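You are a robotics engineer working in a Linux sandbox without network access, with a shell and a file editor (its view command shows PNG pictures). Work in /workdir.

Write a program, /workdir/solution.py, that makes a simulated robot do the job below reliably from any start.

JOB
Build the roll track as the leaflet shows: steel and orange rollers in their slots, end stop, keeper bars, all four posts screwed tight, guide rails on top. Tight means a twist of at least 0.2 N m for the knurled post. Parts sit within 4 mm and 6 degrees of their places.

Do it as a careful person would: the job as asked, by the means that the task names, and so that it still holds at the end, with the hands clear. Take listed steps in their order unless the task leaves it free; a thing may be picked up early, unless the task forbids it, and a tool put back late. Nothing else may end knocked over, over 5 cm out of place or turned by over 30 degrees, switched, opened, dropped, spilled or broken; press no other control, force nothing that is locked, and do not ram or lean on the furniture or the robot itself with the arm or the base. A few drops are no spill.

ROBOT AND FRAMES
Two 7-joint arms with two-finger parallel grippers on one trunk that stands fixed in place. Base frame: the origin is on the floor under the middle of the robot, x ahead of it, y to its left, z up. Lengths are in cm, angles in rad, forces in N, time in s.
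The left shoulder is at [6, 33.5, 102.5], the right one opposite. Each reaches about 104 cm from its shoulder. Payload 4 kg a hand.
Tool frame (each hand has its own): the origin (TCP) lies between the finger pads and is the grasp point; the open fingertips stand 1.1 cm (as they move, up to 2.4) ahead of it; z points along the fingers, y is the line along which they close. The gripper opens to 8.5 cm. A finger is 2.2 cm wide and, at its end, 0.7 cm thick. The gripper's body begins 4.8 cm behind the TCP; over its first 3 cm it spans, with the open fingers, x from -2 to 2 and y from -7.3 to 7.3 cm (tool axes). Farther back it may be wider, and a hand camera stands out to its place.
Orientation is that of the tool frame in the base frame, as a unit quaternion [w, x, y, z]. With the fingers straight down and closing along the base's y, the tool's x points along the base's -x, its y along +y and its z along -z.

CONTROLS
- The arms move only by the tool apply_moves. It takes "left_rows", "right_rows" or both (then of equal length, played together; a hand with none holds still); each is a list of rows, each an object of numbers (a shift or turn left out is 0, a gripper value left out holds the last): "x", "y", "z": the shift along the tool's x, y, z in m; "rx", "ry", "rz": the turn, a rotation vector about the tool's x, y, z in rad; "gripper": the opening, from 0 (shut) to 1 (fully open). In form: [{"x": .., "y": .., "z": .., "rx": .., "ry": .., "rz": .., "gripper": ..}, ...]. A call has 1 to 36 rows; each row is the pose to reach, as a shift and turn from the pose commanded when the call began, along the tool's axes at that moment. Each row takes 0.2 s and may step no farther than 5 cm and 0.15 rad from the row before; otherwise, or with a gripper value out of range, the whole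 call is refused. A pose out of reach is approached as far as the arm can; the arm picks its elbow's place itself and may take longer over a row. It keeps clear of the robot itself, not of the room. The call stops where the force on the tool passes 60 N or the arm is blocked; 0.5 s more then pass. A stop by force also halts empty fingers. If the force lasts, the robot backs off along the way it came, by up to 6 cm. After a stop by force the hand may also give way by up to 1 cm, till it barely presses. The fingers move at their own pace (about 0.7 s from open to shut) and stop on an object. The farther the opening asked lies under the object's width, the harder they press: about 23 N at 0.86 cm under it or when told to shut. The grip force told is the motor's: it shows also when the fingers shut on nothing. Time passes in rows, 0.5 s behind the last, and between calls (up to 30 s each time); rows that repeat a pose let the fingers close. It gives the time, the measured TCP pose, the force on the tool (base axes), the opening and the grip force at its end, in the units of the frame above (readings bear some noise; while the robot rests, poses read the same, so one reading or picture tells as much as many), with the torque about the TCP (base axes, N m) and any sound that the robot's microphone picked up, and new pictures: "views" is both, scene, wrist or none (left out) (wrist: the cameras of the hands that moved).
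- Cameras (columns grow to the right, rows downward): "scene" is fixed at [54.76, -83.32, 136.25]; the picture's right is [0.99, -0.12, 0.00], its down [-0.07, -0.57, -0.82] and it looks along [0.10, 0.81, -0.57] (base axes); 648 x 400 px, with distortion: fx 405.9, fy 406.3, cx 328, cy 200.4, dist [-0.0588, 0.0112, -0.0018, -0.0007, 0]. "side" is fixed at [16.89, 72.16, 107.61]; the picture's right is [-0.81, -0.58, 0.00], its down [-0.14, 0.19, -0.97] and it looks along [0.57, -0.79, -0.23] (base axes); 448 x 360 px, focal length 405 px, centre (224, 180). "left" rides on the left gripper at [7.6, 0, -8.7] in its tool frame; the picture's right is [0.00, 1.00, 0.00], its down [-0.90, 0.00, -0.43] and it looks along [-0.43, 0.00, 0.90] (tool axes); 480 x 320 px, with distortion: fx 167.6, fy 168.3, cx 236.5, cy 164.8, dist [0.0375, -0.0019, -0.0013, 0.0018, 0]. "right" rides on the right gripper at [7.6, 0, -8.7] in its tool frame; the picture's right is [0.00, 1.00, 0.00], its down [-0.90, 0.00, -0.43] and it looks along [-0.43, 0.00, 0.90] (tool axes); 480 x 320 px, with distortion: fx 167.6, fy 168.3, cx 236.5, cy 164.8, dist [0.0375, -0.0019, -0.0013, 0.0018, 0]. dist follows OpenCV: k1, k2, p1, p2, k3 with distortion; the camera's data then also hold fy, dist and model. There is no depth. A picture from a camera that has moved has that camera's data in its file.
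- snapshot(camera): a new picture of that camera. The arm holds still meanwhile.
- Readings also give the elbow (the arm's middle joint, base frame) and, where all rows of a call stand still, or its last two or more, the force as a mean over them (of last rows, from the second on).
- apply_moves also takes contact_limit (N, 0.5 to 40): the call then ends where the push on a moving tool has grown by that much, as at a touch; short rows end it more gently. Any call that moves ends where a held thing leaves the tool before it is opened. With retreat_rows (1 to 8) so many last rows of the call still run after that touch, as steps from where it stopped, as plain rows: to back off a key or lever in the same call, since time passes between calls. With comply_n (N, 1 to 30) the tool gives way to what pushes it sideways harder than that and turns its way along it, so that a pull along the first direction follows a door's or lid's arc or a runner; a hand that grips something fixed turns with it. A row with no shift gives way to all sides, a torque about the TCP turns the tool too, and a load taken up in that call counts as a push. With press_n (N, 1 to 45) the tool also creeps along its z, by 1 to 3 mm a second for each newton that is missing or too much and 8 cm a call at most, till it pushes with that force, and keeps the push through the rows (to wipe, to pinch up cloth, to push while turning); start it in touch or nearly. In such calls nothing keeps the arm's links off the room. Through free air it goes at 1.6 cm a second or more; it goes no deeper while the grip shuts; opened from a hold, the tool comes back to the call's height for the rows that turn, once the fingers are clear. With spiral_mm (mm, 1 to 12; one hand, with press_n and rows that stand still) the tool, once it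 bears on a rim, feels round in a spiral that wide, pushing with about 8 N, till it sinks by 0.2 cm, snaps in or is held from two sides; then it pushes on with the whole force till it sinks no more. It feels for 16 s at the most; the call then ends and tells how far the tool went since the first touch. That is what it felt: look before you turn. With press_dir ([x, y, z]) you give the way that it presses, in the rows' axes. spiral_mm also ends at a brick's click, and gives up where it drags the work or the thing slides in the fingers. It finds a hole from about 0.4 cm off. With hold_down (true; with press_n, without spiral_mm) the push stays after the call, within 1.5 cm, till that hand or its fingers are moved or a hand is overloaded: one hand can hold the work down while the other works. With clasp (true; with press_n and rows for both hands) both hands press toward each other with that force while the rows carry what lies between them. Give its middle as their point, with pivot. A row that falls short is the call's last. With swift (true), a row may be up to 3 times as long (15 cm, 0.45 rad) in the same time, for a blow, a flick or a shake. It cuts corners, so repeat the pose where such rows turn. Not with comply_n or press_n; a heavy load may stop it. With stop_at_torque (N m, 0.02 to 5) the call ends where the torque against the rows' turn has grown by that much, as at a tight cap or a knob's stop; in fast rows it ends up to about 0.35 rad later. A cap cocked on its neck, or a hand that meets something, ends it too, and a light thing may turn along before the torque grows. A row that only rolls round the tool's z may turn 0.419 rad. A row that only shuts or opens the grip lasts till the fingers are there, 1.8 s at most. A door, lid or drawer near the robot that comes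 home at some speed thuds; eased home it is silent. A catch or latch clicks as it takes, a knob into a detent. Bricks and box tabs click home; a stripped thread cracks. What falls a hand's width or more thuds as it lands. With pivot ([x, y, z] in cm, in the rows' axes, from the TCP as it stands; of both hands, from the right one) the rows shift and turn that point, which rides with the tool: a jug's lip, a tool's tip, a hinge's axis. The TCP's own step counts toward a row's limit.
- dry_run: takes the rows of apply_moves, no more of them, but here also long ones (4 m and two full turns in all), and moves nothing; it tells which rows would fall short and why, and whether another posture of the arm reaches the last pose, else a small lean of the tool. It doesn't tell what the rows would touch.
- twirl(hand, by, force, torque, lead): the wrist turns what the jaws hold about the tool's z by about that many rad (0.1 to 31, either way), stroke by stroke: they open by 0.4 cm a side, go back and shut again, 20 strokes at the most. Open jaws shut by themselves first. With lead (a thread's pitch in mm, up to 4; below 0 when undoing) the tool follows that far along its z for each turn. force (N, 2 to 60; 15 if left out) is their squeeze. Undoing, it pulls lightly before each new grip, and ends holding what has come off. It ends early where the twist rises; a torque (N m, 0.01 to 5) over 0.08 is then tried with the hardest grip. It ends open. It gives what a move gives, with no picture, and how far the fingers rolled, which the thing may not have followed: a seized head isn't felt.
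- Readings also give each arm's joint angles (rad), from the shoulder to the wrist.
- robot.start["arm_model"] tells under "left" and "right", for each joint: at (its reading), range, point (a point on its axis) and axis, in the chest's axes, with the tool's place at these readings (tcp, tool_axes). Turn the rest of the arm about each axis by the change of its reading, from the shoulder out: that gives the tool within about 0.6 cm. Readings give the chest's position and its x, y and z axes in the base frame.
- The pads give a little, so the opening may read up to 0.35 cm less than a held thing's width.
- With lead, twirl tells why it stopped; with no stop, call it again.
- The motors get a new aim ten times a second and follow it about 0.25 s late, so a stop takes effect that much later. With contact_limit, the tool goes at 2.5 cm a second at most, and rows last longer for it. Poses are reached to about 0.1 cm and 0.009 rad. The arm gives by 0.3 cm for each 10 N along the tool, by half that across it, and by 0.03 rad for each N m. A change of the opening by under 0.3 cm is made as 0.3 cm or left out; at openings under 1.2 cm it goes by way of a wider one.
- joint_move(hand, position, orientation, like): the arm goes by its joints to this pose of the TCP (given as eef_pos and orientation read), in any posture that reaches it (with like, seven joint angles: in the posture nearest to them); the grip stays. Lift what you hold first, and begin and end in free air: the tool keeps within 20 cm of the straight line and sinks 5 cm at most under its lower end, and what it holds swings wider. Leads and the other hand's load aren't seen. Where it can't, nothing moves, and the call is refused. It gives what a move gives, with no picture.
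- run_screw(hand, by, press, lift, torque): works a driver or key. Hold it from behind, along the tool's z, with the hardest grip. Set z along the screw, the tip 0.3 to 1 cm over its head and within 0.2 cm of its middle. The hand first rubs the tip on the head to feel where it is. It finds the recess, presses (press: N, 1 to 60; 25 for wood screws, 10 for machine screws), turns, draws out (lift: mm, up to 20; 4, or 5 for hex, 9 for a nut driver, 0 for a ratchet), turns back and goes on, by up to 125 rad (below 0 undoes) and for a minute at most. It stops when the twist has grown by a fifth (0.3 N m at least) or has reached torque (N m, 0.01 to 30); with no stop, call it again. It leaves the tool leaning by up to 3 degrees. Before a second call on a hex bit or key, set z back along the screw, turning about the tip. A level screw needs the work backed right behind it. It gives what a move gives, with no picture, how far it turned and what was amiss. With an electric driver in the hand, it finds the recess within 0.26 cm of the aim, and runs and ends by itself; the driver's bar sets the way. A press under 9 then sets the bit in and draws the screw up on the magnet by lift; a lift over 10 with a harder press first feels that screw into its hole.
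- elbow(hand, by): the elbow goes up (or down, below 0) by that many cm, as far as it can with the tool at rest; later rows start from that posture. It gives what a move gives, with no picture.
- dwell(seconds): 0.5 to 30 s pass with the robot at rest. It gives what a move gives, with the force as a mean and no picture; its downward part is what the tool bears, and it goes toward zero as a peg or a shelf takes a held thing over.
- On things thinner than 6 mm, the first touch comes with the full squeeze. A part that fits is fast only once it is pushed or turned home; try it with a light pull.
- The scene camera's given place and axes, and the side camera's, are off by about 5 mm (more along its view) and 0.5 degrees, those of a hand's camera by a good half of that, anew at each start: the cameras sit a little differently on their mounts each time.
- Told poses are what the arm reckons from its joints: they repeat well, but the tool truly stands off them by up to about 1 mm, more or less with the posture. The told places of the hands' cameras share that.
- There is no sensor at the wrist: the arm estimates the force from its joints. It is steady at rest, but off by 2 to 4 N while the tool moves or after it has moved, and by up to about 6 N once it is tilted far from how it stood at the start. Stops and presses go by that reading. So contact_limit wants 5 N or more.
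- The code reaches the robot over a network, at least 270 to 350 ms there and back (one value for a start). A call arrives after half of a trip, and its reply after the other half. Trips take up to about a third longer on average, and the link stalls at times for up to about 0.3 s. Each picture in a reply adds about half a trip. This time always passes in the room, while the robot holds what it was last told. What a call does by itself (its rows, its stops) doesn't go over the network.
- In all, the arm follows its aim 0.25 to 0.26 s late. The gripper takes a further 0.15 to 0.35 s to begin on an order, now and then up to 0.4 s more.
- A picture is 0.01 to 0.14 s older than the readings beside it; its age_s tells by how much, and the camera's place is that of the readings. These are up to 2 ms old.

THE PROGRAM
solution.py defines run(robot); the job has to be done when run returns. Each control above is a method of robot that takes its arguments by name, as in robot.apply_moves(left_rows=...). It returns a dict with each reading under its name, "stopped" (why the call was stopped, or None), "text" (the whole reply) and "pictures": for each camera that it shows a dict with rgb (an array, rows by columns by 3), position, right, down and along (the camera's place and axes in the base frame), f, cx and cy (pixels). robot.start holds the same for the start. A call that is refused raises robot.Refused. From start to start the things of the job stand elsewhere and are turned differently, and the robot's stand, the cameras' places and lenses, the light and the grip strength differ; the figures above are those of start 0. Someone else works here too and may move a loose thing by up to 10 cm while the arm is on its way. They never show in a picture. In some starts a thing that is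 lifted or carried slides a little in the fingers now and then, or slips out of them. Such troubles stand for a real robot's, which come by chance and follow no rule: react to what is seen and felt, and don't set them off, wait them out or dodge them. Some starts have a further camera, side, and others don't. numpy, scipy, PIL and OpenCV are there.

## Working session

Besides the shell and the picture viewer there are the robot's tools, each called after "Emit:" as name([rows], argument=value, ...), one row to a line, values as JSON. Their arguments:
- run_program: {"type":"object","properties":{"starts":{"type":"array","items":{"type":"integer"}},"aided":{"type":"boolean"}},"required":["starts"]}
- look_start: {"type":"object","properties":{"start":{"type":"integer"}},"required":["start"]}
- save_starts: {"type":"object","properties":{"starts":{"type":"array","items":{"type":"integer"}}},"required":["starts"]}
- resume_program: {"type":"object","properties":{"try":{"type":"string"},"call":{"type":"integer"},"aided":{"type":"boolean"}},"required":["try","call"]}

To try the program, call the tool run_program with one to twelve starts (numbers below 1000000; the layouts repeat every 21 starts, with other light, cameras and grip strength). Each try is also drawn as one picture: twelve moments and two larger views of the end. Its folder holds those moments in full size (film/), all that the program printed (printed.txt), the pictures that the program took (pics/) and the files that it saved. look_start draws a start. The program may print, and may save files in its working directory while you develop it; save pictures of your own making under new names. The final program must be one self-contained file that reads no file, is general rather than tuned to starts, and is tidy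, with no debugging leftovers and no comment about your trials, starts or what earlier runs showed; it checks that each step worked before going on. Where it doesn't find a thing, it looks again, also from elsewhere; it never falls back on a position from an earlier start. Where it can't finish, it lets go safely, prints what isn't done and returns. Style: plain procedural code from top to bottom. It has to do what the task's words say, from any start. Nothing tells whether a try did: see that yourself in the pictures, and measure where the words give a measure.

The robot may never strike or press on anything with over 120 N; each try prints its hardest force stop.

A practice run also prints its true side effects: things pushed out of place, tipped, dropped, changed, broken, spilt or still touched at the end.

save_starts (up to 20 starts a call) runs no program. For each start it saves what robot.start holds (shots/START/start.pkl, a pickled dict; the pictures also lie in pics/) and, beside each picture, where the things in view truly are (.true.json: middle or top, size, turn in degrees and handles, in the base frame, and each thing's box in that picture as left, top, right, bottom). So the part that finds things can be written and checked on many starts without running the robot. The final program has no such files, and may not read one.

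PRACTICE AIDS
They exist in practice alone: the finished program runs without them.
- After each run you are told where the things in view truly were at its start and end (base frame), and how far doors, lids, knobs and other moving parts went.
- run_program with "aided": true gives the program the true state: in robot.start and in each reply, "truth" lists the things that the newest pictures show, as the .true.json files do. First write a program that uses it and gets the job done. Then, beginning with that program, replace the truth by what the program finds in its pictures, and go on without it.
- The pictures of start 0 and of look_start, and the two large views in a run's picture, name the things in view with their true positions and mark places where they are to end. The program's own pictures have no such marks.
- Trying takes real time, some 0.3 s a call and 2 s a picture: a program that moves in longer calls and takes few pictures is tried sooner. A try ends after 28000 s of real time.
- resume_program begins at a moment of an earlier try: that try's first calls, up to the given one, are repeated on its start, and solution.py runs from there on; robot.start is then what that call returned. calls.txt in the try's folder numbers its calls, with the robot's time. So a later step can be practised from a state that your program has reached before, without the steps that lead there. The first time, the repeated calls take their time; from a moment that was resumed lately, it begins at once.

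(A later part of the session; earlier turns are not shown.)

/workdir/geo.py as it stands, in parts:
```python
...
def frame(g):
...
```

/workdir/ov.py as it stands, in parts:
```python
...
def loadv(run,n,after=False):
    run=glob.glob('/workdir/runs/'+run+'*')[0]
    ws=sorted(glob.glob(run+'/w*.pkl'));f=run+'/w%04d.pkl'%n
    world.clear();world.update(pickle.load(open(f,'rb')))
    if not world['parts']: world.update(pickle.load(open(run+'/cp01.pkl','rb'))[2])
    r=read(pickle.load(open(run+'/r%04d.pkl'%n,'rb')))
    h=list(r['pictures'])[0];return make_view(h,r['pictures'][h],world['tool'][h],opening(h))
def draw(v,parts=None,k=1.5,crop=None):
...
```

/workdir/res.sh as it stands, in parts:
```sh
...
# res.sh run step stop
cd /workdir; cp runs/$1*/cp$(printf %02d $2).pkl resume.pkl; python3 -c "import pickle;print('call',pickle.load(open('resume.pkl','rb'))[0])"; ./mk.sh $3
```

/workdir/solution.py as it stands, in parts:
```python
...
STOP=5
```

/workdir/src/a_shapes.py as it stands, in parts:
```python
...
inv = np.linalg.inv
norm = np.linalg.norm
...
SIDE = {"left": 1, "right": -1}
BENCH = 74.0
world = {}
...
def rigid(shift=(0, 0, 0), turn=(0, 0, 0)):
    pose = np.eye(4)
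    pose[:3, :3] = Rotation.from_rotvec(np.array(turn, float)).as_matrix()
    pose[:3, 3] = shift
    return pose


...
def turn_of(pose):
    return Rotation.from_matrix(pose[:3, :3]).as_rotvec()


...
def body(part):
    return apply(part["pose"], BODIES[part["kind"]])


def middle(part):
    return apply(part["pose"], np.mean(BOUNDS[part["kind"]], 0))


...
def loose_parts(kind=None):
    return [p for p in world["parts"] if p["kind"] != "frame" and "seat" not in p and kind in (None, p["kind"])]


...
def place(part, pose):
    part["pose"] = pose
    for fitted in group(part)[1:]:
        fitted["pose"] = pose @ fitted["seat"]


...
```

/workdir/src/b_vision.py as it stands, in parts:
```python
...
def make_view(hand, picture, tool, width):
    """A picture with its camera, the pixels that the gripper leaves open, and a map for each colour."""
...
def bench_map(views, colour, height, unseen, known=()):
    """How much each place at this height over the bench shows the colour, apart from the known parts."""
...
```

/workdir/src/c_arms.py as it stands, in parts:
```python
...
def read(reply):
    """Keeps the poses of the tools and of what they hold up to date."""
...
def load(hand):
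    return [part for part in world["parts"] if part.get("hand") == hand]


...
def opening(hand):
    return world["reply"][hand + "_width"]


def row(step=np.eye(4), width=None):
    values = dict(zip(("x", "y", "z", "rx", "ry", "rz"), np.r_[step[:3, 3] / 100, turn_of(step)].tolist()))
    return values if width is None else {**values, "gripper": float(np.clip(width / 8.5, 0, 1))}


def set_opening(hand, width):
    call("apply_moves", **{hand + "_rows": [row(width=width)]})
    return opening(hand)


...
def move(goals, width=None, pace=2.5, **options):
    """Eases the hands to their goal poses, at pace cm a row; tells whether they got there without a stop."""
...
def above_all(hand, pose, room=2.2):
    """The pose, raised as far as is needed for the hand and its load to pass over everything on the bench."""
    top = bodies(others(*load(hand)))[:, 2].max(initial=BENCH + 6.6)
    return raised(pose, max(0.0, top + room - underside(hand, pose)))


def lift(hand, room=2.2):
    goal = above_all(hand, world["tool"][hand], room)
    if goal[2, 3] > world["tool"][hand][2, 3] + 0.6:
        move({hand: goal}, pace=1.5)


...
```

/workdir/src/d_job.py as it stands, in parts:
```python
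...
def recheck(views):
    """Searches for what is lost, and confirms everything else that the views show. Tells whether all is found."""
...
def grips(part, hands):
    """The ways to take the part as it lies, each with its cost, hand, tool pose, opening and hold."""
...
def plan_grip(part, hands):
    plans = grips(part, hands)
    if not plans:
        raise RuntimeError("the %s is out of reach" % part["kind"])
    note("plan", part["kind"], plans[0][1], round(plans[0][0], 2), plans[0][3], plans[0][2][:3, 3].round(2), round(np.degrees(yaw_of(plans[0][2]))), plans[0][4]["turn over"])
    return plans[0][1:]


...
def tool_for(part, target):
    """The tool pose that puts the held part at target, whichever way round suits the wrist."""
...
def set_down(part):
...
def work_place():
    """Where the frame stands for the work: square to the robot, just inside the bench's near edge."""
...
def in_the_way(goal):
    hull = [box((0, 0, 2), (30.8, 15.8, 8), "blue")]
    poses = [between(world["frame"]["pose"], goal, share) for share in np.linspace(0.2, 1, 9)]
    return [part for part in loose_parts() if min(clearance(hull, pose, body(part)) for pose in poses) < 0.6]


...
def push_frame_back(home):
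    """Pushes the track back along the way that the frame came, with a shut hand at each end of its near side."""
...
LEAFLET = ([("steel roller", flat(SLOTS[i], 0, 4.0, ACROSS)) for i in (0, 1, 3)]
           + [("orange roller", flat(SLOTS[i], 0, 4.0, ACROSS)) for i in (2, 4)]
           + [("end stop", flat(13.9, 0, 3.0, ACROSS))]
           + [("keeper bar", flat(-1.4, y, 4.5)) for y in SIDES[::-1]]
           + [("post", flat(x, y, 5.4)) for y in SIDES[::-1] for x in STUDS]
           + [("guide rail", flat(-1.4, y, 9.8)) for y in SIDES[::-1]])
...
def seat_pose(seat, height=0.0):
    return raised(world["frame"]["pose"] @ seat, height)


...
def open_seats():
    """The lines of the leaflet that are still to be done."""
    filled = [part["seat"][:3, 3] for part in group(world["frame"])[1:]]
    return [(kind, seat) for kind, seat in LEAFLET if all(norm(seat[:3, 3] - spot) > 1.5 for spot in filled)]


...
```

```bash
cd /workdir && head -c 29000 src/d_job.py
```

```text
# ---------------------------------------------------------------- looking over the bench

# Where the left hand's fingertips go (x, y, height), with yaw and lean in degrees; the right hand mirrors it.
VIEWPOINTS = [(66, 22, 19, 90, 10), (66, 24, 21, 150, 0), (63, 20, 19, 0, 20), (56, 42, 22, 0, 15),
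              (70, 46, 20, 60, 20), (50, 18, 20, 0, 20), (72, 24, 20, 20, 30)]


def viewpoint(hand, x, y, height, yaw, lean):
    return tool_pose((x, y * SIDE[hand], BENCH + height), -SIDE[hand] * rad(yaw), rad(lean))


def look_with_both(spot):
    for hand in SIDE:
        lift(hand)
    move({hand: viewpoint(hand, *spot) for hand in SIDE})
    return [look(hand) for hand in SIDE]


def lost_parts():
    return [part for part in world["parts"] if part.get("lost")]


def survey():
    """Finds all parts from several sides, and learns how the hand cameras sit on their mounts."""
    for hand in SIDE:
        swing(hand, viewpoint(hand, *VIEWPOINTS[0]))
    views = []
    for count, spot in enumerate(VIEWPOINTS, 1):
        views += look_with_both(spot)
        if count < 4:
            continue
        for kinds in (("frame", "keeper bar", "guide rail"), SHAPES):
            for part in lost_parts():
                if part["kind"] in kinds:
                    find(part, views, 70)
            fit(others(), views, (1, 1, 0.005, 1e-4, 1e-4, 0.1), mounts=True, reaches=(4, 4, 2.5, 2.5, 2, 1.5, 1.5))
        note("mounts", [(h, m[:3, 3].round(2), turn_of(m).round(4)) for h, m in world["mount"].items()], len(others()))
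        if not lost_parts():
            world["free"] = bench_map(views, "bench", 0, 0.0) > 0.5
            return
    raise RuntimeError("the %s was not found" % lost_parts()[0]["kind"])


def recheck(views):
    """Searches for what is lost, and confirms everything else that the views show. Tells whether all is found."""
    radius = 20 if len(views) < 4 else 70
    for part in lost_parts():
        find(part, views, radius, anyhow=True)
    if world["frame"]["lost"]:
        return False
    for part in others():
        if not in_view(part, views):
            continue
        if "seat" not in part:
            if track(part, views) < 0.6:
                find(part, views, radius, anyhow=True)
        elif match([part], views) < 0.55:
            find(part, views, radius, anyhow=True)
            part["lost"] = False
            if sits(part, part["seat"]):
                part["pose"] = seat_pose(part["seat"])
            else:
                del part["seat"]
    return not lost_parts()


def look_around(centre):
    """Looks at a place from three sides, and then over the whole bench for as long as something is missing."""
    hand = "left" if centre[1] > 0 else "right"
    x, y = np.clip(centre[0], 58, 74), min(abs(centre[1]), 44)
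    views = []
    for spot in ((x - 8, y - 12, 20, 0, 20), (x - 16, y + 6, 20, 0, 20), (min(x - 2, 62), y + 14, 20, 90, 15)):
        travel(hand, viewpoint(hand, *spot), 8.5)
        views.append(look(hand))
    for spots in (VIEWPOINTS[:3], VIEWPOINTS[3:], ()):
        if recheck(views):
            return
        views += [view for spot in spots for view in look_with_both(spot)]
    raise RuntimeError("the %s was not found" % lost_parts()[0]["kind"])


# ---------------------------------------------------------------- taking and setting down

def holds(point, width, leans, up=(0, 0, 0), yaws=(0, 180), shifts=(0,), turn_over=None):
    """Ways to hold a part: fingertips at point, the wrist toward the z of the turn up, the pads width apart.

    turn_over is the yaw, lean and roll of the tool at which a part that lay wrongly is let go. Angles in degrees.
    """
    return [{"tool": rigid(point, rad(up)) @ tool_pose((shift, 0, 0), rad(yaw), rad(lean), width), "width": width,
             "up": rigid(turn=rad(up))[:3, 2], "cost": 0.03 * abs(shift) + 0.002 * lean, "turn over": turn_over}
            for yaw, lean, shift in product(yaws, leans, shifts)]


def bar_holds(height, tips):
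    shifts = (0, 2, -2, 4, -4, 6, -6)
    return holds((0, 0, tips), 1.6, (10,), shifts=shifts) + [
        hold for side in (1, -1)
        for hold in holds((0, 0.15 * side, height / 2), height, (5,), (-90 * side, 0, 0), shifts=shifts, turn_over=(0, 5, 50))]


HOLDS = {
    "frame": [hold for y in SIDES for hold in holds((1.3, y, 1.5), 1.6, (20, 30, 40))],
    "steel roller": holds((0, 0, -0.7), 3.6, (15, 20, 25, 32), shifts=(0, 1.5, -1.5)),
    "orange roller": holds((0, 0, -0.7), 3.6, (15, 20, 25, 32), shifts=(0, 1.5, -1.5)),
    "end stop": holds((0, 0, 3.0), 2.2, (15, 25, 35, 45)) + [
        hold for side in (1, -1)
        for hold in holds((0, -0.2 * side, 2.5), 5.0, (-20,), (-90 * side, 0, 0), turn_over=(90, 70, 0))
        + holds((side, 0, 2.5), 2.2, (-20,), (0, 90 * side, 0), turn_over=(90, 70, 0))],
    "keeper bar": bar_holds(0.9, 0.4),
    "guide rail": bar_holds(1.2, 0.45),
    "post": holds((0, 0, 0.7), 2.6, (0,), yaws=range(0, 360, 15))
    + holds((0.6, 0, 1.3), 2.6, (-15, -5, 5), (0, -90, 0), yaws=(0,), turn_over=(90, 72, 0))
    + holds((0.6, 0, 1.0), 2.6, (20,), (0, -90, 0), yaws=(180,), turn_over=(140, 10, 0))
    + holds((0.4, 0, 3.0), 6.0, (0,), (0, -90, 0), yaws=(90, 270), turn_over=(45, 0, 0)),
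}


def grips(part, hands):
    """The ways to take the part as it lies, each with its cost, hand, tool pose, opening and hold."""
    around = bodies(others(part))
    around = around[norm(around - middle(part), axis=1) < 28]
    plans = []
    for hand, hold, gap in product(hands, HOLDS[part["kind"]], (1.6, 1.0)):
        pose, shape = part["pose"] @ hold["tool"], hand_shape(hold["width"] + gap)
        upward = part["pose"][2, :3] @ hold["up"]
        if upward > 0.68 and in_reach(hand, raised(pose, 11)) and extent(shape, pose)[0][2] > BENCH + 0.05:
            room = min(clearance(shape, raised(pose, up), around) for up in (0, 2, 4))
            cost = (hold["cost"] + 0.02 * abs(twist(hand, pose)) - 0.2 * gap - min(room, 0.5) - 2 * min(room, 0) - upward
                    + 0.01 * (pose[0, 3] - SIDE[hand] * pose[1, 3]))
            plans.append((cost, hand, pose, hold["width"] + gap, hold))
    return sorted(plans, key=lambda plan: plan[0])


def plan_grip(part, hands):
    plans = grips(part, hands)
    if not plans:
        raise RuntimeError("the %s is out of reach" % part["kind"])
    note("plan", part["kind"], plans[0][1], round(plans[0][0], 2), plans[0][3], plans[0][2][:3, 3].round(2), round(np.degrees(yaw_of(plans[0][2]))), plans[0][4]["turn over"])
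    return plans[0][1:]


def grasp(part, hands):
    """Looks at the part from just above, comes down on it and shuts the fingers. Gives the hand and the hold."""
    kind = part["kind"]
    world["busy"] = part
    hand, pose, wide, hold = plan_grip(part, hands)
    travel(hand, pose, wide)
    if track(part, [look(hand)]) < 0.35:
        raise Setback("the %s is not where it was" % kind)
    hand, pose, wide, hold = plan_grip(part, hands)
    travel(hand, pose, wide)
    if not lower(hand, pose):
        raise Setback("the fingers met something on the way to the %s" % kind)
    aimed = part["pose"]
    gripped = -0.45 < set_opening(hand, 0) - hold["width"] < 0.25
    if gripped and kind != "post":
        track(part, [look(hand)])
    if not gripped or norm((part["pose"] - aimed)[:3, 3]) > 1.0:
        set_opening(hand, max(wide, opening(hand) + 0.6))
        raise Setback("the fingers missed the %s" % kind)
    return hand, hold


def pick(part, hands):
    hand, hold = grasp(part, hands)
    grip = inv(world["tool"][hand]) @ part["pose"]
    part.update(hand=hand, hold=hold, grip=grip, taken=grip, width=opening(hand))
    return hand


def measure_grip(part, view):
    """Measures how the part sits in the fingers, where it may have slid or tipped; gives how well it is seen."""
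    tool = world["tool"][part["hand"]]
    pads, taken = tool @ rigid((0, 0, 1.8)), tool @ part["taken"]
    trials = []
    for shift, pitch in product((0, -1, 1), (0, -0.15, 0.15, -0.35, 0.35)):
        part["pose"] = pads @ rigid((shift, 0, 0), (0, pitch, 0)) @ inv(pads) @ taken
        trials.append((fit([part], [view], (0.5, 0.1, 0.5, 0.01, 0.1, 0.01), pads), part["pose"]))
    loose, pose = max(trials, key=lambda trial: trial[0])
    slide = inv(pads) @ pose @ inv(taken) @ pads
    part["pose"] = taken
    firm = fit([part], [view], (0.5, 0.1, 0.03, 0.001, 0.001, 0.01), pads)
    note("grip", part["kind"], round(firm, 2), round(match([part], [view]), 2), (inv(tool) @ part["pose"] - part["taken"])[:3, 3].round(2), "loose", round(loose, 2), slide[:3, 3].round(2), np.degrees(turn_of(slide))[1].round(1))
    if loose > firm + 0.1 and (abs(slide[0, 3]) > 0.4 or slide[2, 3] > 0.55 or abs(turn_of(slide)[1]) > rad(2.5)):
        note("SLID")
        part["pose"] = pose
    part["grip"] = inv(tool) @ part["pose"]
    return match([part], [view])


def tool_for(part, target):
    """The tool pose that puts the held part at target, whichever way round suits the wrist."""
    hand = part["hand"]
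    turns = rad(np.arange(0, 360, 15 if part["kind"] == "post" else 180))
    wanted = -SIDE[hand] * rad(90 if part["kind"] == "post" else 45)
    poses = [target @ flat(0, 0, 0, turn) @ inv(part["grip"]) for turn in turns]
    return min(poses, key=lambda pose: abs(wrap(yaw_of(pose) - wanted)))


def release(part, by):
    hand = part["hand"]
    let_go(part)
    set_opening(hand, part["width"] + by)


def laying_pose(part, x, y):
    """The tool pose that lays the held part on the bench at this place, the right way up or on its way there."""
    hand = part["hand"]
    if part["hold"]["turn over"]:
        yaw, lean, roll = rad(part["hold"]["turn over"])
        tool = tool_pose((0, 0, 0), -SIDE[hand] * yaw, lean) @ rigid(turn=(-SIDE[hand] * roll, 0, 0))
    else:
        tool = tool_for(part, np.eye(4))
    centre = middle({**part, "pose": tool @ part["grip"]})
    return rigid((x - centre[0], y - centre[1], BENCH - underside(hand, tool, part["width"] + 1.0))) @ tool


def parking_place(part):
    """A free stretch of bench toward the holding hand's end, with room for the part and the hand."""
    hand, kind = part["hand"], part["kind"]
    around = bodies(others(part))[::3]
    room = cv2.distanceTransform(world["free"].astype(np.uint8), cv2.DIST_L2, 5) / 4
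    origin = laying_pose(part, 0, 0)
    places = []
    for x, y in product(np.arange(56, 72, 2.0), SIDE[hand] * np.arange(20, 62, 1.0)):
        tool = rigid((x, y, 0)) @ origin
        cells = np.round((apply(tool @ part["grip"], BODIES[kind])[:, :2] - bench_grid(0)[0, 0, :2]) * 4).astype(int)
        free = room[tuple(np.clip(cells, 0, np.array(room.shape) - 1).T)].min()
        if free > 0.5 and in_reach(hand, raised(tool, 11)):
            gap = min(clearance(SHAPES[kind], tool @ part["grip"], around),
                      3 * clearance(hand_shape(part["width"] + 1.0), tool, around))
            places.append((min(gap, 3.5) + min(free, 2.0 if kind in BARS else 5.0) + 0.02 * abs(y) - 0.01 * x, x, y))
    if not places:
        raise RuntimeError("there is no room to set down the %s" % kind)
    return max(places)[1:]


def set_down(part):
    hand = part["hand"]
    x, y = parking_place(part)
    travel(hand, laying_pose(part, x, y))
    measure_grip(part, look(hand))
    goal = laying_pose(part, x, y)
    lower(hand, goal, 6)
    laid = world["tool"][hand][2, 3] < goal[2, 3] + 0.8 and not part["hold"]["turn over"]
    release(part, 1.0)
    move({hand: world["tool"][hand] @ rigid((0, 0, -3))}, pace=0.7)
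    lift(hand)
    if not laid:
        raise Setback("the %s does not yet lie as it should" % part["kind"])
    part["pose"] = flat(*part["pose"][:2, 3], BENCH - BOUNDS[part["kind"]][0][2], yaw_of(part["pose"]))


def tidy(*spared):
    """Lays every loose part that has toppled or come to lie on something back on the bench, from the top down."""
    for part in sorted(loose_parts(), key=lambda p: -middle(p)[2]):
        astray = part["pose"][2, 2] < 0.99 or body(part)[:, 2].min() > BENCH + 1.0
        if astray and not any(part is p for p in spared):
            pick(part, SIDE)
            set_down(part)


def recover():
    """After a setback: empties the hands and finds out how things stand."""
    for hand in SIDE:
        for part in load(hand):
            set_down(part)
    if "seat" not in world["busy"]:
        world["busy"]["lost"] = True
    look_around(middle(world["busy"]))


def persist(step, *arguments):
    for attempt in range(10):
        try:
            if attempt:
                recover()
            return step(*arguments)
        except Setback as setback:
            note("SETBACK", setback)
            reason = str(setback)
    raise RuntimeError(reason)


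# ---------------------------------------------------------------- moving the frame

def between(start, end, share):
    turn = wrap(yaw_of(end) - yaw_of(start))
    return flat(*(start + share * (end - start))[:3, 3], yaw_of(start) + share * turn)


def work_place():
    """Where the frame stands for the work: square to the robot, just inside the bench's near edge."""
    grid = bench_grid(0)
    lane = world["free"][:, np.abs(grid[0, :, 1]) < 30]
    edge = grid[np.argmax(lane.mean(1) > 0.5), 0, 0]
    frame = world["frame"]["pose"]
    return flat(edge + 9.8, np.clip(frame[1, 3], -1.5, 1.0), frame[2, 3], np.copysign(np.pi / 2, yaw_of(frame)))


def in_the_way(goal):
    hull = [box((0, 0, 2), (30.8, 15.8, 8), "blue")]
    poses = [between(world["frame"]["pose"], goal, share) for share in np.linspace(0.2, 1, 9)]
    return [part for part in loose_parts() if min(clearance(hull, pose, body(part)) for pose in poses) < 0.6]


def clear_lane(goal):
    """Sets aside what lies between the frame and its work place."""
    while in_the_way(goal):
        part = min(in_the_way(goal), key=lambda p: (middle(p)[1] > 0, middle(p)[0]))
        pick(part, SIDE)
        set_down(part)
        if not in_the_way(goal):
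            inspect()
            tidy()


def draw_frame_near():
    frame, goal = world["frame"], work_place()
    if norm((frame["pose"] - goal)[:2, 3]) < 1.5 and abs(wrap(yaw_of(frame["pose"]) - yaw_of(goal))) < rad(4):
        return
    tidy()
    clear_lane(goal)
    hand, _ = grasp(frame, SIDE)
    start, grip = frame["pose"], inv(world["tool"][hand]) @ frame["pose"]
    move({hand: goal @ inv(grip)}, pace=0.8)
    move({hand: world["tool"][hand]})
    now = world["tool"][hand] @ grip
    place(frame, flat(*now[:2, 3], start[2, 3], yaw_of(now)))
    set_opening(hand, 4.0)
    lift(hand)
    if track(frame, [look(hand)]) < SEEN or norm((frame["pose"] - goal)[:2, 3]) > 1.5:
        raise Setback("the frame did not follow the hand")


def push_frame_back(home):
    """Pushes the track back along the way that the frame came, with a shut hand at each end of its near side."""
    frame = world["frame"]
    world["busy"] = frame
    start = frame["pose"]
    if norm((start - home)[:2, 3]) < 3.5:
        return
    facing = flat(0, 0, 0, np.copysign(np.pi / 2, start[0, 1]))

    def pushers(pose, gap):
        return {hand: pose @ facing @ tool_pose((-9.0 - gap, 11.5 * side, 2.2), -side * rad(10), rad(35), 0)
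                for hand, side in SIDE.items()}

    for hand in SIDE:
        lift(hand)
    move({hand: raised(pose, 13) for hand, pose in pushers(start, 1.5).items()}, 0)
    if track(frame, [look(hand) for hand in SIDE]) < SEEN:
        raise Setback("the track is not where it was")
    start = frame["pose"]
    if not move(pushers(start, 1.5), pace=0.5, contact_limit=8):
        raise Setback("the fingers met something beside the track")
    move(pushers(start, 0), pace=0.3)
    goal = between(start, home, 0.92)
    move(pushers(goal, 0), pace=0.3)
    place(frame, goal)
    move(pushers(goal, 3), pace=1.0)
    move({hand: raised(pose, 13) for hand, pose in pushers(goal, 3).items()}, pace=1.5)
    if track(frame, [look(hand) for hand in SIDE]) < SEEN or norm((frame["pose"] - home)[:2, 3]) > 3.5:
        raise Setback("the track did not slide back")


# ---------------------------------------------------------------- fitting parts to the frame

ACROSS = np.pi / 2
LEAFLET = ([("steel roller", flat(SLOTS[i], 0, 4.0, ACROSS)) for i in (0, 1, 3)]
           + [("orange roller", flat(SLOTS[i], 0, 4.0, ACROSS)) for i in (2, 4)]
           + [("end stop", flat(13.9, 0, 3.0, ACROSS))]
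           + [("keeper bar", flat(-1.4, y, 4.5)) for y in SIDES[::-1]]
           + [("post", flat(x, y, 5.4)) for y in SIDES[::-1] for x in STUDS]
           + [("guide rail", flat(-1.4, y, 9.8)) for y in SIDES[::-1]])
# Height over the seat at which a part is lined up, and at which it is let go.
HEIGHTS = {"steel roller": (2.2, 0.0), "orange roller": (2.2, 0.0), "end stop": (2.5, 0.0),
           "keeper bar": (2.7, 1.2), "post": (1.8, 0.3), "guide rail": (2.3, 0.0)}
# A post that has turned less than this is not yet down.
THREAD = 24.0


def seat_pose(seat, height=0.0):
    return raised(world["frame"]["pose"] @ seat, height)


def height_over(part, seat):
    return part["pose"][2, 3] - seat_pose(seat)[2, 3]


def sits(part, seat):
    """Whether both ends of the part are at their places, or just above them."""
    ends = np.array([(x, 0, 0) for x in ((0, 0) if part["kind"] == "post" else (-5, 5))])
    local = apply(inv(seat_pose(seat)) @ part["pose"], ends)
    error = local[np.argsort(local[:, 0])] - ends
    note("sits", part["kind"], norm(error[:, :2], axis=1).max().round(2), error[:, 2].round(2))
    upright = "roller" in part["kind"] or part["pose"][2, 2] > 0.98
    return upright and norm(error[:, :2], axis=1).max() < 0.45 and np.abs(error[:, 2]).max() < 0.7


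def measure_frame(view):
    frame = world["frame"]
    before = frame["pose"]
    fit(group(frame), [view], (0.3, 0.3, 0.02, 1e-4, 1e-4, 0.02), rigid(before[:3, 3]))
    score = match(group(frame), [view])
    note("frame", round(score, 2), (frame["pose"] - before)[:3, 3].round(2), round(np.degrees(wrap(yaw_of(frame["pose"]) - yaw_of(before))), 2))
    if score < 0.35:
        place(frame, before)
        world["busy"] = frame
        raise Setback("the frame is not where it was")


def line_up(part, seat, height):
    """Holds the part this high over its seat, going by a picture that shows both."""
    hand = part["hand"]
    for _ in range(4):
        view = look(hand)
        if measure_grip(part, view) < 0.35:
            raise Setback("the %s sits askew in the fingers" % part["kind"])
        measure_frame(view)
        goal = tool_for(part, seat_pose(seat, height))
        far = norm((goal - world["tool"][hand])[:3, 3]) > 0.7
        for _ in range(1 if far else 2):
            error = inv(world["tool"][hand]) @ goal
            if norm(error[:3, 3]) + 8 * norm(turn_of(error)) > 0.09:
                move({hand: goal}, pace=1.0)
        if not far:
            return


def feel_in(hand):
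    down = -world["tool"][hand][2, :3]
    call("apply_moves", **{hand + "_rows": [row()] * 3}, press_n=8, spiral_mm=3, press_dir=down.tolist())


def insert(part, seat):
    """Lowers the held part into its seat; where it bears on a rim it feels for the way in."""
    hand = part["hand"]
    hover, end = HEIGHTS[part["kind"]]
    travel(hand, tool_for(part, seat_pose(seat, hover)))
    for _ in range(3):
        line_up(part, seat, hover)
        move({hand: raised(world["tool"][hand], end - height_over(part, seat))}, pace=0.25, contact_limit=6)
        note("lowered", round(height_over(part, seat), 2))
        if height_over(part, seat) > end + 0.4:
            feel_in(hand)
            note("spiral", round(height_over(part, seat), 2))
        if height_over(part, seat) < end + 0.55:
            return
        move({hand: raised(world["tool"][hand], hover + 0.3 - height_over(part, seat))}, pace=0.5)
    raise Setback("the %s does not go into its seat" % part["kind"])


def tamping_pose(part, seat, hand, share):
    """The shut fingertips on top of the seated part, this share of the way from its middle to an end."""
    length, _, top = BOUNDS[part["kind"]][1]
    point, yaw = apply(seat_pose(seat), (share * length, 0, top + 0.1)), yaw_of(seat_pose(seat))
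    return min((tool_pose(point, yaw + flip, rad(10), 0) for flip in (0, np.pi)), key=lambda p: abs(twist(hand, p)))


def press_home(part, seat, hand):
    """Presses on the part with the shut fingertips, which also feels whether it is down."""
    for share in (0, 0.4, -0.4, 0):
        goal = tamping_pose(part, seat, hand, share)
        move({hand: raised(world["tool"][hand], goal[2, 3] + 2.2 - world["tool"][hand][2, 3])}, pace=1.0)
        move({hand: raised(goal, 2.2)}, 0, pace=0.7)
        set_opening(hand, 0)
        move({hand: goal}, pace=0.25, contact_limit=15)
        note("tamped", round(world["tool"][hand][2, 3] - goal[2, 3], 2))
        if share == 0 and world["tool"][hand][2, 3] < goal[2, 3] + 0.3:
            return
    raise Setback("the %s does not go down" % part["kind"])


def tighten(part, hand):
    """Twirls the post down its thread till it holds against the twist, and ends with a stroke of the hardest grip."""
    roll = world["reply"][hand + "_joint angles"][6]
    let_go(part)
    turned = stops = 0
    while turned < 60 and stops < (1 if turned > THREAD else 3):
        reply = call("twirl", hand=hand, by=15.0, lead=1.0, torque=0.35)
        turned += reply["fingers rolled"]
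        if opening(hand) < 3.2:
            raise Setback("the fingers lost the post")
        stops += bool(reply["stopped"])
    note("turned", turned, stops)
    roll_by(hand, SIDE[hand] * (roll - world["reply"][hand + "_joint angles"][6]) - 1.2)
    set_opening(hand, 0)
    roll_by(hand, 1.2)
    set_opening(hand, 4.0)
    lift(hand)
    if not stops:
        raise Setback("the post does not get tight")


def open_seats():
    """The lines of the leaflet that are still to be done."""
    filled = [part["seat"][:3, 3] for part in group(world["frame"])[1:]]
    return [(kind, seat) for kind, seat in LEAFLET if all(norm(seat[:3, 3] - spot) > 1.5 for spot in filled)]


def install_next():
    """Does the next line of the leaflet. A part that is found in the seat is only pressed home or tightened."""
    if len(open_seats()) == len(LEAFLET):
        draw_frame_near()
    kind, seat = open_seats()[0]
    there = [part for part in loose_parts(kind) if norm(middle(part) - seat_pose(seat)[:3, 3]) < 5 and sits(part, seat)]
    tidy(*there)
    hands = [hand for hand in SIDE if any(in_reach(hand, seat_pose(seat, 5) @ hold["tool"])
                                          for hold in HOLDS[kind] if hold["cost"] <= HOLDS[kind][0]["cost"] and not hold["turn over"])]
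    choice = there or [part for part in loose_parts(kind) if grips(part, hands)]
    if not hands or not choice:
        raise RuntimeError("no hand reaches both a %s and its seat" % kind)
    part = min(choice, key=lambda p: abs(middle(p)[1] - 25 * SIDE[hands[0]]))
    if not there:
        hand = pick(part, hands)
        insert(part, seat)
    elif kind == "post":
        hand, _ = grasp(part, hands)
    else:
        world["busy"], hand = part, hands[0]
        travel(hand, tamping_pose(part, seat, hand, 0))
    if kind == "post":
        tighten(part, hand)
    else:
        if not there:
            release(part, 0.7)
        press_home(part, seat, hand)
        lift(hand)
    part["pose"] = seat_pose(seat)
    view = look(hand)
    measure_frame(view)
    if track(part, [view]) < SEEN or not sits(part, seat):
        raise Setback("the %s does not sit in its place" % kind)
    part["seat"] = inv(world["frame"]["pose"]) @ part["pose"]


def inspect():
    """Looks the track over from four sides; a part that is not in its place loses its seat."""
    world["busy"] = world["frame"]
    if not recheck(look_with_both(VIEWPOINTS[0]) + look_with_both(VIEWPOINTS[2])):
        raise Setback("the %s is not where it was" % lost_parts()[0]["kind"])


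def begin(robot):
    parts = [{"kind": kind, "pose": flat(65, 0, BENCH), "lost": True} for kind in SHAPES for _ in range(COUNTS[kind])]
    world.clear()
    world.update({"robot": robot, "parts": parts, "frame": parts[0], "busy": parts[0], "tool": {}, "bench tone": {},
                  "mount": {hand: np.eye(4) for hand in SIDE}})
    read(robot.start)
```

```bash
cd /workdir && tail -c +29001 src/d_job.py; echo -----------; cat src/devtail.py; echo ----------; cat ov.py
```

```text
-----------

# ================= dev only
import pickle, os, sys, time, traceback
LOG = open('log.txt', 'a')
def note(*a):
    with np.printoptions(suppress=True, linewidth=200):
        print(*a, file=LOG, flush=True)
class Rec:
    def __init__(s, robot, n): s.robot, s.n = robot, n; s.start = robot.start; s.Refused = robot.Refused
    def __getattr__(s, name):
        def f(**kw):
            if 'views' in kw:
                pickle.dump(state(), open('w%04d.pkl' % (s.n + 1), 'wb'))
            r = getattr(s.robot, name)(**kw); s.n += 1
            hs = [h for h in SIDE if h + '_rows' in kw or kw.get('hand') == h or kw.get('camera') == h]
            opt = {k: v for k, v in kw.items() if 'rows' not in k and k not in ('hand', 'position', 'orientation', 'like', 'press_dir')}
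            note(' #%d %.0fs %s' % (s.n, r['clock'], name), opt or '', *['%s n%d %s F%s w%.2f J%.1f,%.1f' % (h[0], len(kw.get(h + '_rows', '')), r[h + '_eef_pos'], r[h + '_ft_force'], r[h + '_width'], r[h + '_joint angles'][2], r[h + '_joint angles'][6]) for h in hs], (r['stopped'] or '')[:40], *[k for k in r if 'reach' in k])
            if name == 'twirl' or 'spiral_mm' in kw or (r['stopped'] and 'as much as was asked' not in r['stopped']) or 'sound' in r['text']:
                note('   TEXT', ' | '.join(l for l in r['text'].split('\n') if not l.startswith(('left_', 'right_', 'chest', 'clock')) and 'joints allow' not in l))
            if 'views' in kw:
                pickle.dump(r, open('r%04d.pkl' % s.n, 'wb'))
            return r
        return f
def state():
    return {k: v for k, v in world.items() if k not in ('robot', 'reply')}
def steps():
    yield 'survey', survey
    def near():
        world['home'] = world['frame']['pose']; persist(draw_frame_near)
    yield 'near', near
    for kind, seat in LEAFLET: yield kind, lambda: persist(install, kind, seat)
    yield 'back', lambda: persist(push_frame_back, world['home'])
    yield 'retire', lambda: [retire(h) for h in SIDE]
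def run(robot):
    n, first = 0, 0
    begin(robot)
    if robot.start['clock'] > 0:
        n, first, w = pickle.load(open('/workdir/resume.pkl', 'rb')); world.update(w)
    world['robot'] = rec = Rec(robot, n); read(robot.start)
    try:
        for i, (name, f) in enumerate(steps()):
            if i < first: continue
            note('== step', i, name, 'after call', rec.n)
            pickle.dump((rec.n, i, state()), open('cp%02d.pkl' % i, 'wb'))
            if i >= STOP: break
            f()
    except Exception:
        note(traceback.format_exc()); print(traceback.format_exc()[-200:])
----------
import pickle,sys,glob
exec(''.join(open('/workdir/src/'+f).read() for f in('a_shapes.py','b_vision.py','c_arms.py','d_job.py')))
np.set_printoptions(suppress=True,linewidth=200)
def note(*a): print(*a)
def loadv(run,n,after=False):
    run=glob.glob('/workdir/runs/'+run+'*')[0]
    ws=sorted(glob.glob(run+'/w*.pkl'));f=run+'/w%04d.pkl'%n
    world.clear();world.update(pickle.load(open(f,'rb')))
    if not world['parts']: world.update(pickle.load(open(run+'/cp01.pkl','rb'))[2])
    r=read(pickle.load(open(run+'/r%04d.pkl'%n,'rb')))
    h=list(r['pictures'])[0];return make_view(h,r['pictures'][h],world['tool'][h],opening(h))
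def draw(v,parts=None,k=1.5,crop=None):
    im=cv2.resize(v['image'],None,fx=k,fy=k,interpolation=cv2.INTER_CUBIC)[:,:,::-1].clip(0,255)
    im=(255*(im/255)**.8).astype('u1').copy()
    for p in (world['parts'] if parts is None else parts):
        l=visible_edges(p,v,world['parts'])[0]
        if len(l):
          for q in project(v,apply(p['pose'],l)):
            x,y=int(round((q[0]+.5)*k-.5)),int(round((q[1]+.5)*k-.5));im[y:y+1+(k>2),x:x+1+(k>2)]=(0,0,255)
    return im
def refit(v):
    for p in world['parts']:
        if p.get('hand'): measure_grip(p,v)
    if 'frame' in world: fit([world['frame']],[v],(0.3, 0.3, 0.05, 1e-4, 1e-4, 0.02))
if __name__=='__main__':
    ims=[]
    for a in sys.argv[2:]:
        v=loadv(sys.argv[1],int(a.rstrip('rn')))
        if a.endswith('r'): refit(v)
        im=draw(v,[] if a.endswith('n') else None)[:420];cv2.putText(im,a,(5,20),0,.7,(255,255,0),2);ims.append(im)
    if len(ims)%2: ims.append(0*ims[0])
    cv2.imwrite('/workdir/pics/a.png',np.vstack([np.hstack(ims[i:i+2]) for i in range(0,len(ims),2)]))
```

```bash
cd /workdir && cat > src/e_run.py <<'EOF'


def build():
    """Works through the leaflet, and does again what the last look shows not to be in its place."""
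    for _ in range(2 * len(LEAFLET)):
        if open_seats():
            persist(install_next)
        if not open_seats():
            persist(inspect)
        if not open_seats():
            return
    raise RuntimeError("parts do not stay in their places")


def stand_down():
    """Lays down what the hands still hold, and takes them clear of the bench."""
    for hand, step in product(SIDE, (empty, retire)):
        try:
            step(hand)
        except (Setback, RuntimeError, world["robot"].Refused) as trouble:
            print("While clearing the %s hand: %s" % (hand, trouble))


def run(robot):
    begin(robot)
    try:
        survey()
        build()
        persist(push_frame_back)
        print("The roll track is built.")
    except (Setback, RuntimeError, robot.Refused) as trouble:
        left_to_do = ["fit a " + kind for kind, _ in open_seats()] or ["check the track and push it back"]
        print("Stopped: %s. Not done: %s." % (trouble, ", ".join(left_to_do)))
    stand_down()
EOF
python3 - <<'EOF'
s=open('/workdir/src/d_job.py').read()
s=s.replace('''            world["free"] = bench_map(views, "bench", 0, 0.0) > 0.5
''','''            world["free"] = bench_map(views, "bench", 0, 0.0) > 0.5
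            world["home"] = world["frame"]["pose"]
''')
s=s.replace('''def push_frame_back(home):''','''def push_frame_back():''')
s=s.replace('''    frame = world["frame"]
    world["busy"] = frame
    start = frame["pose"]
    if norm((start - home)''','''    frame, home = world["frame"], world["home"]
    world["busy"] = frame
    start = frame["pose"]
    if norm((start - home)''')
s=s.replace('''def recover():
    """After a setback: empties the hands and finds out how things stand."""
    for hand in SIDE:
        for part in load(hand):
            set_down(part)
''','''def empty(hand):
    for part in load(hand):
        set_down(part)


def recover():
    """After a setback: empties the hands and finds out how things stand."""
    for hand in SIDE:
        empty(hand)
''')
s=s.replace('''def persist(step, *arguments):''','''def persist(step):''').replace("return step(*arguments)","return step()")
open('/workdir/src/d_job.py','w').write(s)
EOF
cat > src/devtail.py <<'EOF'

# ================= dev only
import pickle, os, sys, time, traceback
LOG = open('log.txt', 'a')
DEV = {'step': 0, 'drops': []}
def note(*a):
    with np.printoptions(suppress=True, linewidth=200):
        print(*a, file=LOG, flush=True)
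class Rec:
    def __init__(s, robot, n): s.robot, s.n = robot, n; s.start = robot.start; s.Refused = robot.Refused
    def __getattr__(s, name):
        def f(**kw):
            if 'views' in kw:
                pickle.dump(state(), open('w%04d.pkl' % (s.n + 1), 'wb'))
            r = getattr(s.robot, name)(**kw); s.n += 1
            hs = [h for h in SIDE if h + '_rows' in kw or kw.get('hand') == h or kw.get('camera') == h]
            opt = {k: v for k, v in kw.items() if 'rows' not in k and k not in ('hand', 'position', 'orientation', 'like', 'press_dir')}
            note(' #%d %.0fs %s' % (s.n, r['clock'], name), opt or '', *['%s n%d %s F%s w%.2f J%.1f,%.1f' % (h[0], len(kw.get(h + '_rows', '')), r[h + '_eef_pos'], r[h + '_ft_force'], r[h + '_width'], r[h + '_joint angles'][2], r[h + '_joint angles'][6]) for h in hs], (r['stopped'] or '')[:40], *[k for k in r if 'reach' in k])
            if name == 'twirl' or 'spiral_mm' in kw or (r['stopped'] and 'as much as was asked' not in r['stopped']) or 'sound' in r['text']:
                note('   TEXT', ' | '.join(l for l in r['text'].split('\n') if not l.startswith(('left_', 'right_', 'chest', 'clock')) and 'joints allow' not in l))
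            if 'views' in kw:
                pickle.dump(r, open('r%04d.pkl' % s.n, 'wb'))
            return r
        return f
def state():
    return {k: v for k, v in world.items() if k not in ('robot', 'reply')}
class Halt(Exception): pass
_persist, _survey, _run, _begin, _insert = persist, survey, run, begin, insert
def persist(step):
    DEV['step'] += 1
    note('== step', DEV['step'], step.__name__, [k for k, _ in open_seats()[:1]], 'after call', world['robot'].n)
    pickle.dump((world['robot'].n, DEV['step'], state()), open('cp%02d.pkl' % DEV['step'], 'wb'))
    if DEV['step'] >= STOP: raise Halt()
    return _persist(step)
def survey():
    if 'home' not in world: _survey()
def begin(robot):
    _begin(robot); n = 0
    if robot.start['clock'] > 0:
        n, first, w = pickle.load(open('/workdir/resume.pkl', 'rb')); world.update(w); DEV['step'] = first - 1
    world['robot'] = Rec(robot, n); read(robot.start)
def insert(part, seat):
    """drop test: lets the part fall on its way to the seat"""
    for d in DROPS:
        if d[0] == DEV['step'] and d not in DEV['drops']:
            DEV['drops'].append(d); hand = part['hand']
            lift(hand); a = world['tool'][hand]; b = above_all(hand, tool_for(part, seat_pose(seat, 2)))
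            w = inv(a) @ b; s = d[1]
            move({hand: a @ rigid(w[:3, 3] * s, turn_of(w) * s)})
            note('DROP TEST', part['kind'], middle(part).round(1))
            r = world['robot'].apply_moves(**{hand + '_rows': [row(width=part['width'] + 1.5)]})
            set_opening(hand, 0)
    return _insert(part, seat)
def run(robot):
    try: _run(robot)
    except Halt: pass
    except Exception:
        note(traceback.format_exc()); print(traceback.format_exc()[-200:])
EOF
cat > mk.sh <<'EOF'
#!/bin/bash
cd /workdir; cat src/a_shapes.py src/b_vision.py src/c_arms.py src/d_job.py src/e_run.py src/devtail.py > solution.py; echo "STOP=${1:-99}" >> solution.py; echo "DROPS=${2:-[]}" >> solution.py; python3 -m py_compile solution.py
EOF
sed -i 's/\.\/mk.sh \$3/.\/mk.sh $3 "$4"/' res.sh; cat res.sh; ./mk.sh; cat t_off.py; ls runs; nproc; python3 -m pyflakes solution.py 2>&1 | head
```

```text
#!/bin/bash
# res.sh run step stop
cd /workdir; cp runs/$1*/cp$(printf %02d $2).pkl resume.pkl; python3 -c "import pickle;print('call',pickle.load(open('resume.pkl','rb'))[0])"; ./mk.sh $3 "$4"
# offline check of the survey on recorded pictures
from ov import *
import ov,time
ov.note=lambda *a:print(*a) if a[0]!='track' else None
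run=glob.glob('runs/'+sys.argv[1]+'*')[0]
class R: start=pickle.load(open(run+'/r0003.pkl','rb'))
begin(R);V=[]
for f in sorted(glob.glob(run+'/r0*.pkl'))[:8]:
    r=read(pickle.load(open(f,'rb')));h=list(r['pictures'])[0];V.append(make_view(h,r['pictures'][h],world['tool'][h],opening(h)))
it=iter([V[i:i+2] for i in range(0,8,2)]);ov.look_with_both=lambda s:next(it);ov.swing=lambda *a:0
t=time.time();survey();print(time.time()-t);g=work_place();print(g[:3,3],[p['kind'] for p in in_the_way(g)])
t=time.time();print(recheck(V[2:6]),time.time()-t)
for p in world['parts']: plan_grip(p,SIDE)
print(parking_place(loose_parts('post')[0],'left')[:3,3],time.time()-t)
003_start0
004_start0
005_start0
006_start0
007_start11
007_start14
007_start17
007_start18
007_start3
007_start8
008_start0
008_start8
009_start0
009_start8
010_start0
011_start1
011_start15
011_start17
011_start2
012_start4
012_start5
012_start6
012_start7
013_start6
014_start21
014_start30
014_start31
014_start33
014_start34
014_start37
014_start40
014_start41
014_start51
014_start54
014_start58
014_start61
2
python3.13: No module named pyflakes
```

```bash
cd /workdir && cat > t_off.py <<'EOF'
# offline check of the survey on recorded pictures
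from ov import *
import ov,time
quiet=('track','sits','plan','find','mounts')
ov.note=lambda *a:print(*a) if a[0] not in quiet else None
for name in sys.argv[1:]:
    run=glob.glob('runs/'+name+'*')[0]
    class R: start=pickle.load(open(run+'/r0003.pkl','rb')) if glob.glob(run+'/r0003.pkl') else pickle.load(open(sorted(glob.glob(run+'/r0*.pkl'))[0],'rb'))
    begin(R);V=[]
    for f in sorted(glob.glob(run+'/r0*.pkl'))[:8]:
        r=read(pickle.load(open(f,'rb')));h=list(r['pictures'])[0];V.append(make_view(h,r['pictures'][h],world['tool'][h],opening(h)))
    it=iter([V[i:i+2] for i in range(0,8,2)]);ov.look_with_both=lambda s:next(it);ov.swing=lambda *a:0
    t=time.time();survey();g=work_place();print(name,'survey %.0fs'%(time.time()-t),g[:3,3].round(1),[p['kind'] for p in in_the_way(g)])
    t=time.time();print(' recheck',recheck(V[2:6]),'%.0fs'%(time.time()-t))
    t=time.time();out=[]
    for p in world['parts']:
        pl=grips(p,SIDE);out.append('%s:%s%.1f'%(p['kind'][:4],pl[0][1][0],pl[0][0]) if pl else p['kind']+' NONE')
    print(' ',*out,'%.0fs'%(time.time()-t))
    pickle.dump({k:v for k,v in world.items() if k!='robot'},open('/tmp/w_%s.pkl'%name,'wb'))
EOF
python3 t_off.py 014_start21 014_start30 014_start41
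```

```text
014_start21 survey 17s [61.  1. 74.] ['keeper bar', 'keeper bar', 'guide rail', 'guide rail']
 recheck True 8s
  fram:l-1.1 stee:r-1.3 stee:r-1.3 stee:l-1.3 oran:l-1.3 oran:l-1.4 end :r-1.4 keep:r-1.3 keep:l-1.3 guid:r-1.4 guid:l-1.4 post:l-1.6 post:l-1.5 post:r-1.6 post:r-1.5 11s
014_start30 survey 16s [60.8  0.1 74. ] ['keeper bar', 'keeper bar', 'guide rail', 'guide rail']
 recheck True 13s
  fram:r-1.1 stee:r-1.3 stee:r-1.3 stee:l-1.3 oran:l-1.3 oran:l-1.4 end :r-1.5 keep:l-1.3 keep:r-1.3 guid:l-1.4 guid:r-1.4 post:l-1.5 post:l-1.6 post:r-1.6 post:r-1.6 10s
014_start41 survey 17s [61.   0.8 74. ] ['keeper bar', 'keeper bar', 'guide rail', 'guide rail']
 recheck True 9s
  fram:r-1.1 stee:r-1.3 stee:r-1.3 stee:l-1.3 oran:l-1.4 oran:l-1.3 end :r-1.4 keep:l-1.3 keep:r-1.3 guid:r-1.4 guid:l-1.4 post:l-1.6 post:l-1.6 post:r-1.5 post:r-1.6 10s
```

```bash
cd /workdir && ls runs/014_start30/r*.pkl | tail -8; tail -30 runs/014_start30/log.txt | cut -c1-220
```

```text
runs/014_start30/r0075.pkl
runs/014_start30/r0076.pkl
runs/014_start30/r0078.pkl
runs/014_start30/r0079.pkl
runs/014_start30/r0081.pkl
runs/014_start30/r0082.pkl
runs/014_start30/r0084.pkl
runs/014_start30/r0085.pkl
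along 0.75 0.75 [ 0. -0. -0.]
track orange roller 0.75 [-0.01 -0.   -0.  ] -0.05
track end stop 0.88 [-0.01 -0.    0.  ] -0.01
along 0.54 0.54 [-0.01 -0.04  0.01]
track keeper bar 0.54 [-0.04 -0.03  0.  ] -0.27
track keeper bar 0.87 [ 0. -0. -0.] -0.01
track guide rail 0.98 [ 0.  0. -0.] 0.0
track guide rail 0.95 [-0. -0. -0.] -0.0
track post 0.84 [-0.01 -0.01 -0.  ] -7.49
track post 0.82 [ 0. -0.  0.] -0.45
track post 0.68 [-0.  0.  0.] 7.2
track post 0.68 [0. 0. 0.] -10.79
find steel roller [0.09, 0.12, 0.31] [93.69 21.09 76.4 ] [0. 0. 1.]
Traceback (most recent call last):
  File "solution.py", line 1214, in run
    f()
    ~^^
  File "solution.py", line 1197, in near
    world['home'] = world['frame']['pose']; persist(draw_frame_near)
                                            ~~~~~~~^^^^^^^^^^^^^^^^^
  File "solution.py", line 912, in persist
    recover()
    ~~~~~~~^^
  File "solution.py", line 905, in recover
    look_around(middle(world["busy"]))
    ~~~~~~~~~~~^^^^^^^^^^^^^^^^^^^^^^^
  File "solution.py", line 764, in look_around
    raise RuntimeError("the %s was not found" % lost_parts()[0]["kind"])
RuntimeError: the steel roller was not found
```

```bash
cd /workdir && grep -n "#5[0-9] \|#6[0-9] \|SETB" runs/014_start30/log.txt | cut -c1-160; cat > t_any.py <<'EOF'
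from ov import *
import ov,time
ov.note=lambda *a:print(*a) if a[0] not in ('sits','mounts') else None
ns=[int(a) for a in sys.argv[2:]]
V=[loadv(sys.argv[1],n) for n in ns[::-1]][::-1]
for p in world['parts']:
    p.setdefault('lost',False)
print([(p['kind'],p.get('lost'),middle(p).round(1)) for p in world['parts'] if p.get('lost')])
t=time.time();print(recheck(V),time.time()-t)
for p in loose_parts():
    if p['pose'][2,2]<0.99 or body(p)[:,2].min()>BENCH+1:
        print('astray',p['kind'],middle(p).round(1),p['pose'][2,:3].round(2));plan_grip(p,SIDE)
ims=[draw(v)[:420] for v in V]
if len(ims)%2: ims.append(0*ims[0])
cv2.imwrite('/workdir/pics/a.png',np.vstack([np.hstack(ims[i:i+2]) for i in range(0,len(ims),2)]))
EOF
python3 t_any.py 014_start30 62 64
```

```text
87: #50 140s apply_moves {'contact_limit': 6} l n17 [65.72, 61.08, 76.86] F[0.5, -0.7, 1.5] w1.61 J0.1,0.6 
88: #51 141s apply_moves  l n1 [65.71, 61.08, 76.87] F[0.5, -0.4, 0.9] w2.81 J0.1,0.6 
89: #52 143s apply_moves  l n6 [65.66, 61.1, 85.39] F[-0.4, 0.6, -1.6] w2.81 J0.1,0.6 
91: #53 149s apply_moves  l n20 [61.59, 12.72, 85.15] F[-1.3, 1.9, 0.4] w3.20 J-0.3,1.2 
92: #54 150s apply_moves {'views': 'wrist'} l n1 [61.58, 12.69, 85.22] F[-0.7, 2.1, -0.1] w3.20 J-0.3,1.2 
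95: #55 152s apply_moves  l n2 [61.41, 12.76, 85.32] F[-0.5, -0.1, 0.5] w3.20 J-0.3,1.3 
96: #56 156s apply_moves {'contact_limit': 8} l n18 [61.41, 12.71, 76.77] F[-0.4, 1.5, 1.2] w3.20 J-0.3,1.2 
97: #57 158s apply_moves  l n1 [61.41, 12.72, 76.75] F[-1.7, 0.7, 0.6] w1.61 J-0.3,1.2 
98: #58 159s apply_moves {'views': 'wrist'} l n1 [61.39, 12.7, 76.75] F[-1.6, 0.3, 0.7] w1.61 J-0.3,1.2 
100: #59 162s apply_moves  l n6 [61.47, 12.74, 85.45] F[-0.6, 0.0, -2.7] w1.61 J-0.3,1.2 
101: #60 165s apply_moves  l n18 [64.06, 38.55, 85.29] F[-0.2, 0.1, -0.8] w0.00 J-0.1,0.8 stopped in row 11 (left hand): the held 
103:SETBACK the keeper bar slipped out of the fingers
104: #61 167s apply_moves  l n7 [51.98, 38.18, 94.95] F[1.8, -1.6, -1.5] w8.49 J0.1,0.3 
105: #62 168s apply_moves {'views': 'wrist'} l n1 [51.98, 38.21, 94.91] F[1.0, -1.8, -1.5] w8.49 J0.1,0.3 
106: #63 172s apply_moves  l n17 [64.36, 50.53, 94.96] F[-1.1, 0.7, -0.1] w8.49 J-0.3,1.9 
107: #64 174s apply_moves {'views': 'wrist'} l n1 [64.35, 50.54, 94.98] F[-1.4, 1.0, -0.1] w8.49 J-0.3,1.9 
119: #65 180s apply_moves  l n12 [66.07, 22.19, 93.97] F[-0.6, 1.8, 0.7] w8.49 J-0.3,1.4 r n12 [66.01, -22.18, 94.02] F[1.2, -1.5, -0.4] w2.83 J-0.4,1.3 
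120: #66 181s apply_moves {'views': 'wrist'} l n1 [66.05, 22.21, 94.0] F[-0.8, 2.0, 0.6] w8.49 J-0.3,1.4 
121: #67 182s apply_moves {'views': 'wrist'} r n1 [65.97, -22.18, 94.01] F[0.8, -1.3, -0.9] w2.83 J-0.4,1.3 
135: #68 189s apply_moves  l n12 [65.99, 23.93, 96.08] F[0.1, -0.1, 0.1] w8.49 J-0.4,2.3 r n12 [66.02, -24.0, 95.96] F[0.2, 0.4, 0.5] w2.83 J-0.5,2.3 
136: #69 190s apply_moves {'views': 'wrist'} l n1 [66.0, 23.95, 96.04] F[0.4, 0.1, -0.1] w8.49 J-0.4,2.3 
[('keeper bar', True, array([64.4, 38.2, 83. ]))]
find keeper bar 58 0.92 [63.68 32.47 76.53] [-0.18  0.1   0.98] 129
track steel roller 0.37 [ 0.43 -0.37  0.  ] -1.83
find steel roller 32 0.4 [76.05 23.59 76.31] [0. 0. 1.] 175
track orange roller 0.74 [ 0.18  0.01 -0.  ] 0.07
track orange roller 0.71 [ 0.16  0.02 -0.  ] 0.24
track keeper bar 0.95 [ 0. -0.  0.] 0.02
track guide rail 0.96 [-0.02  0.18 -0.  ] 0.25
track post 0.76 [ 0.18 -0.   -0.  ] -0.1
track post 0.77 [0.22 0.   0.  ] -0.07
False 9.446463346481323
astray keeper bar [63.7 32.5 76.5] [-0.18  0.1   0.98]
plan keeper bar left -1.44 3.2 [62.11 34.78 78.37] -50 None
```

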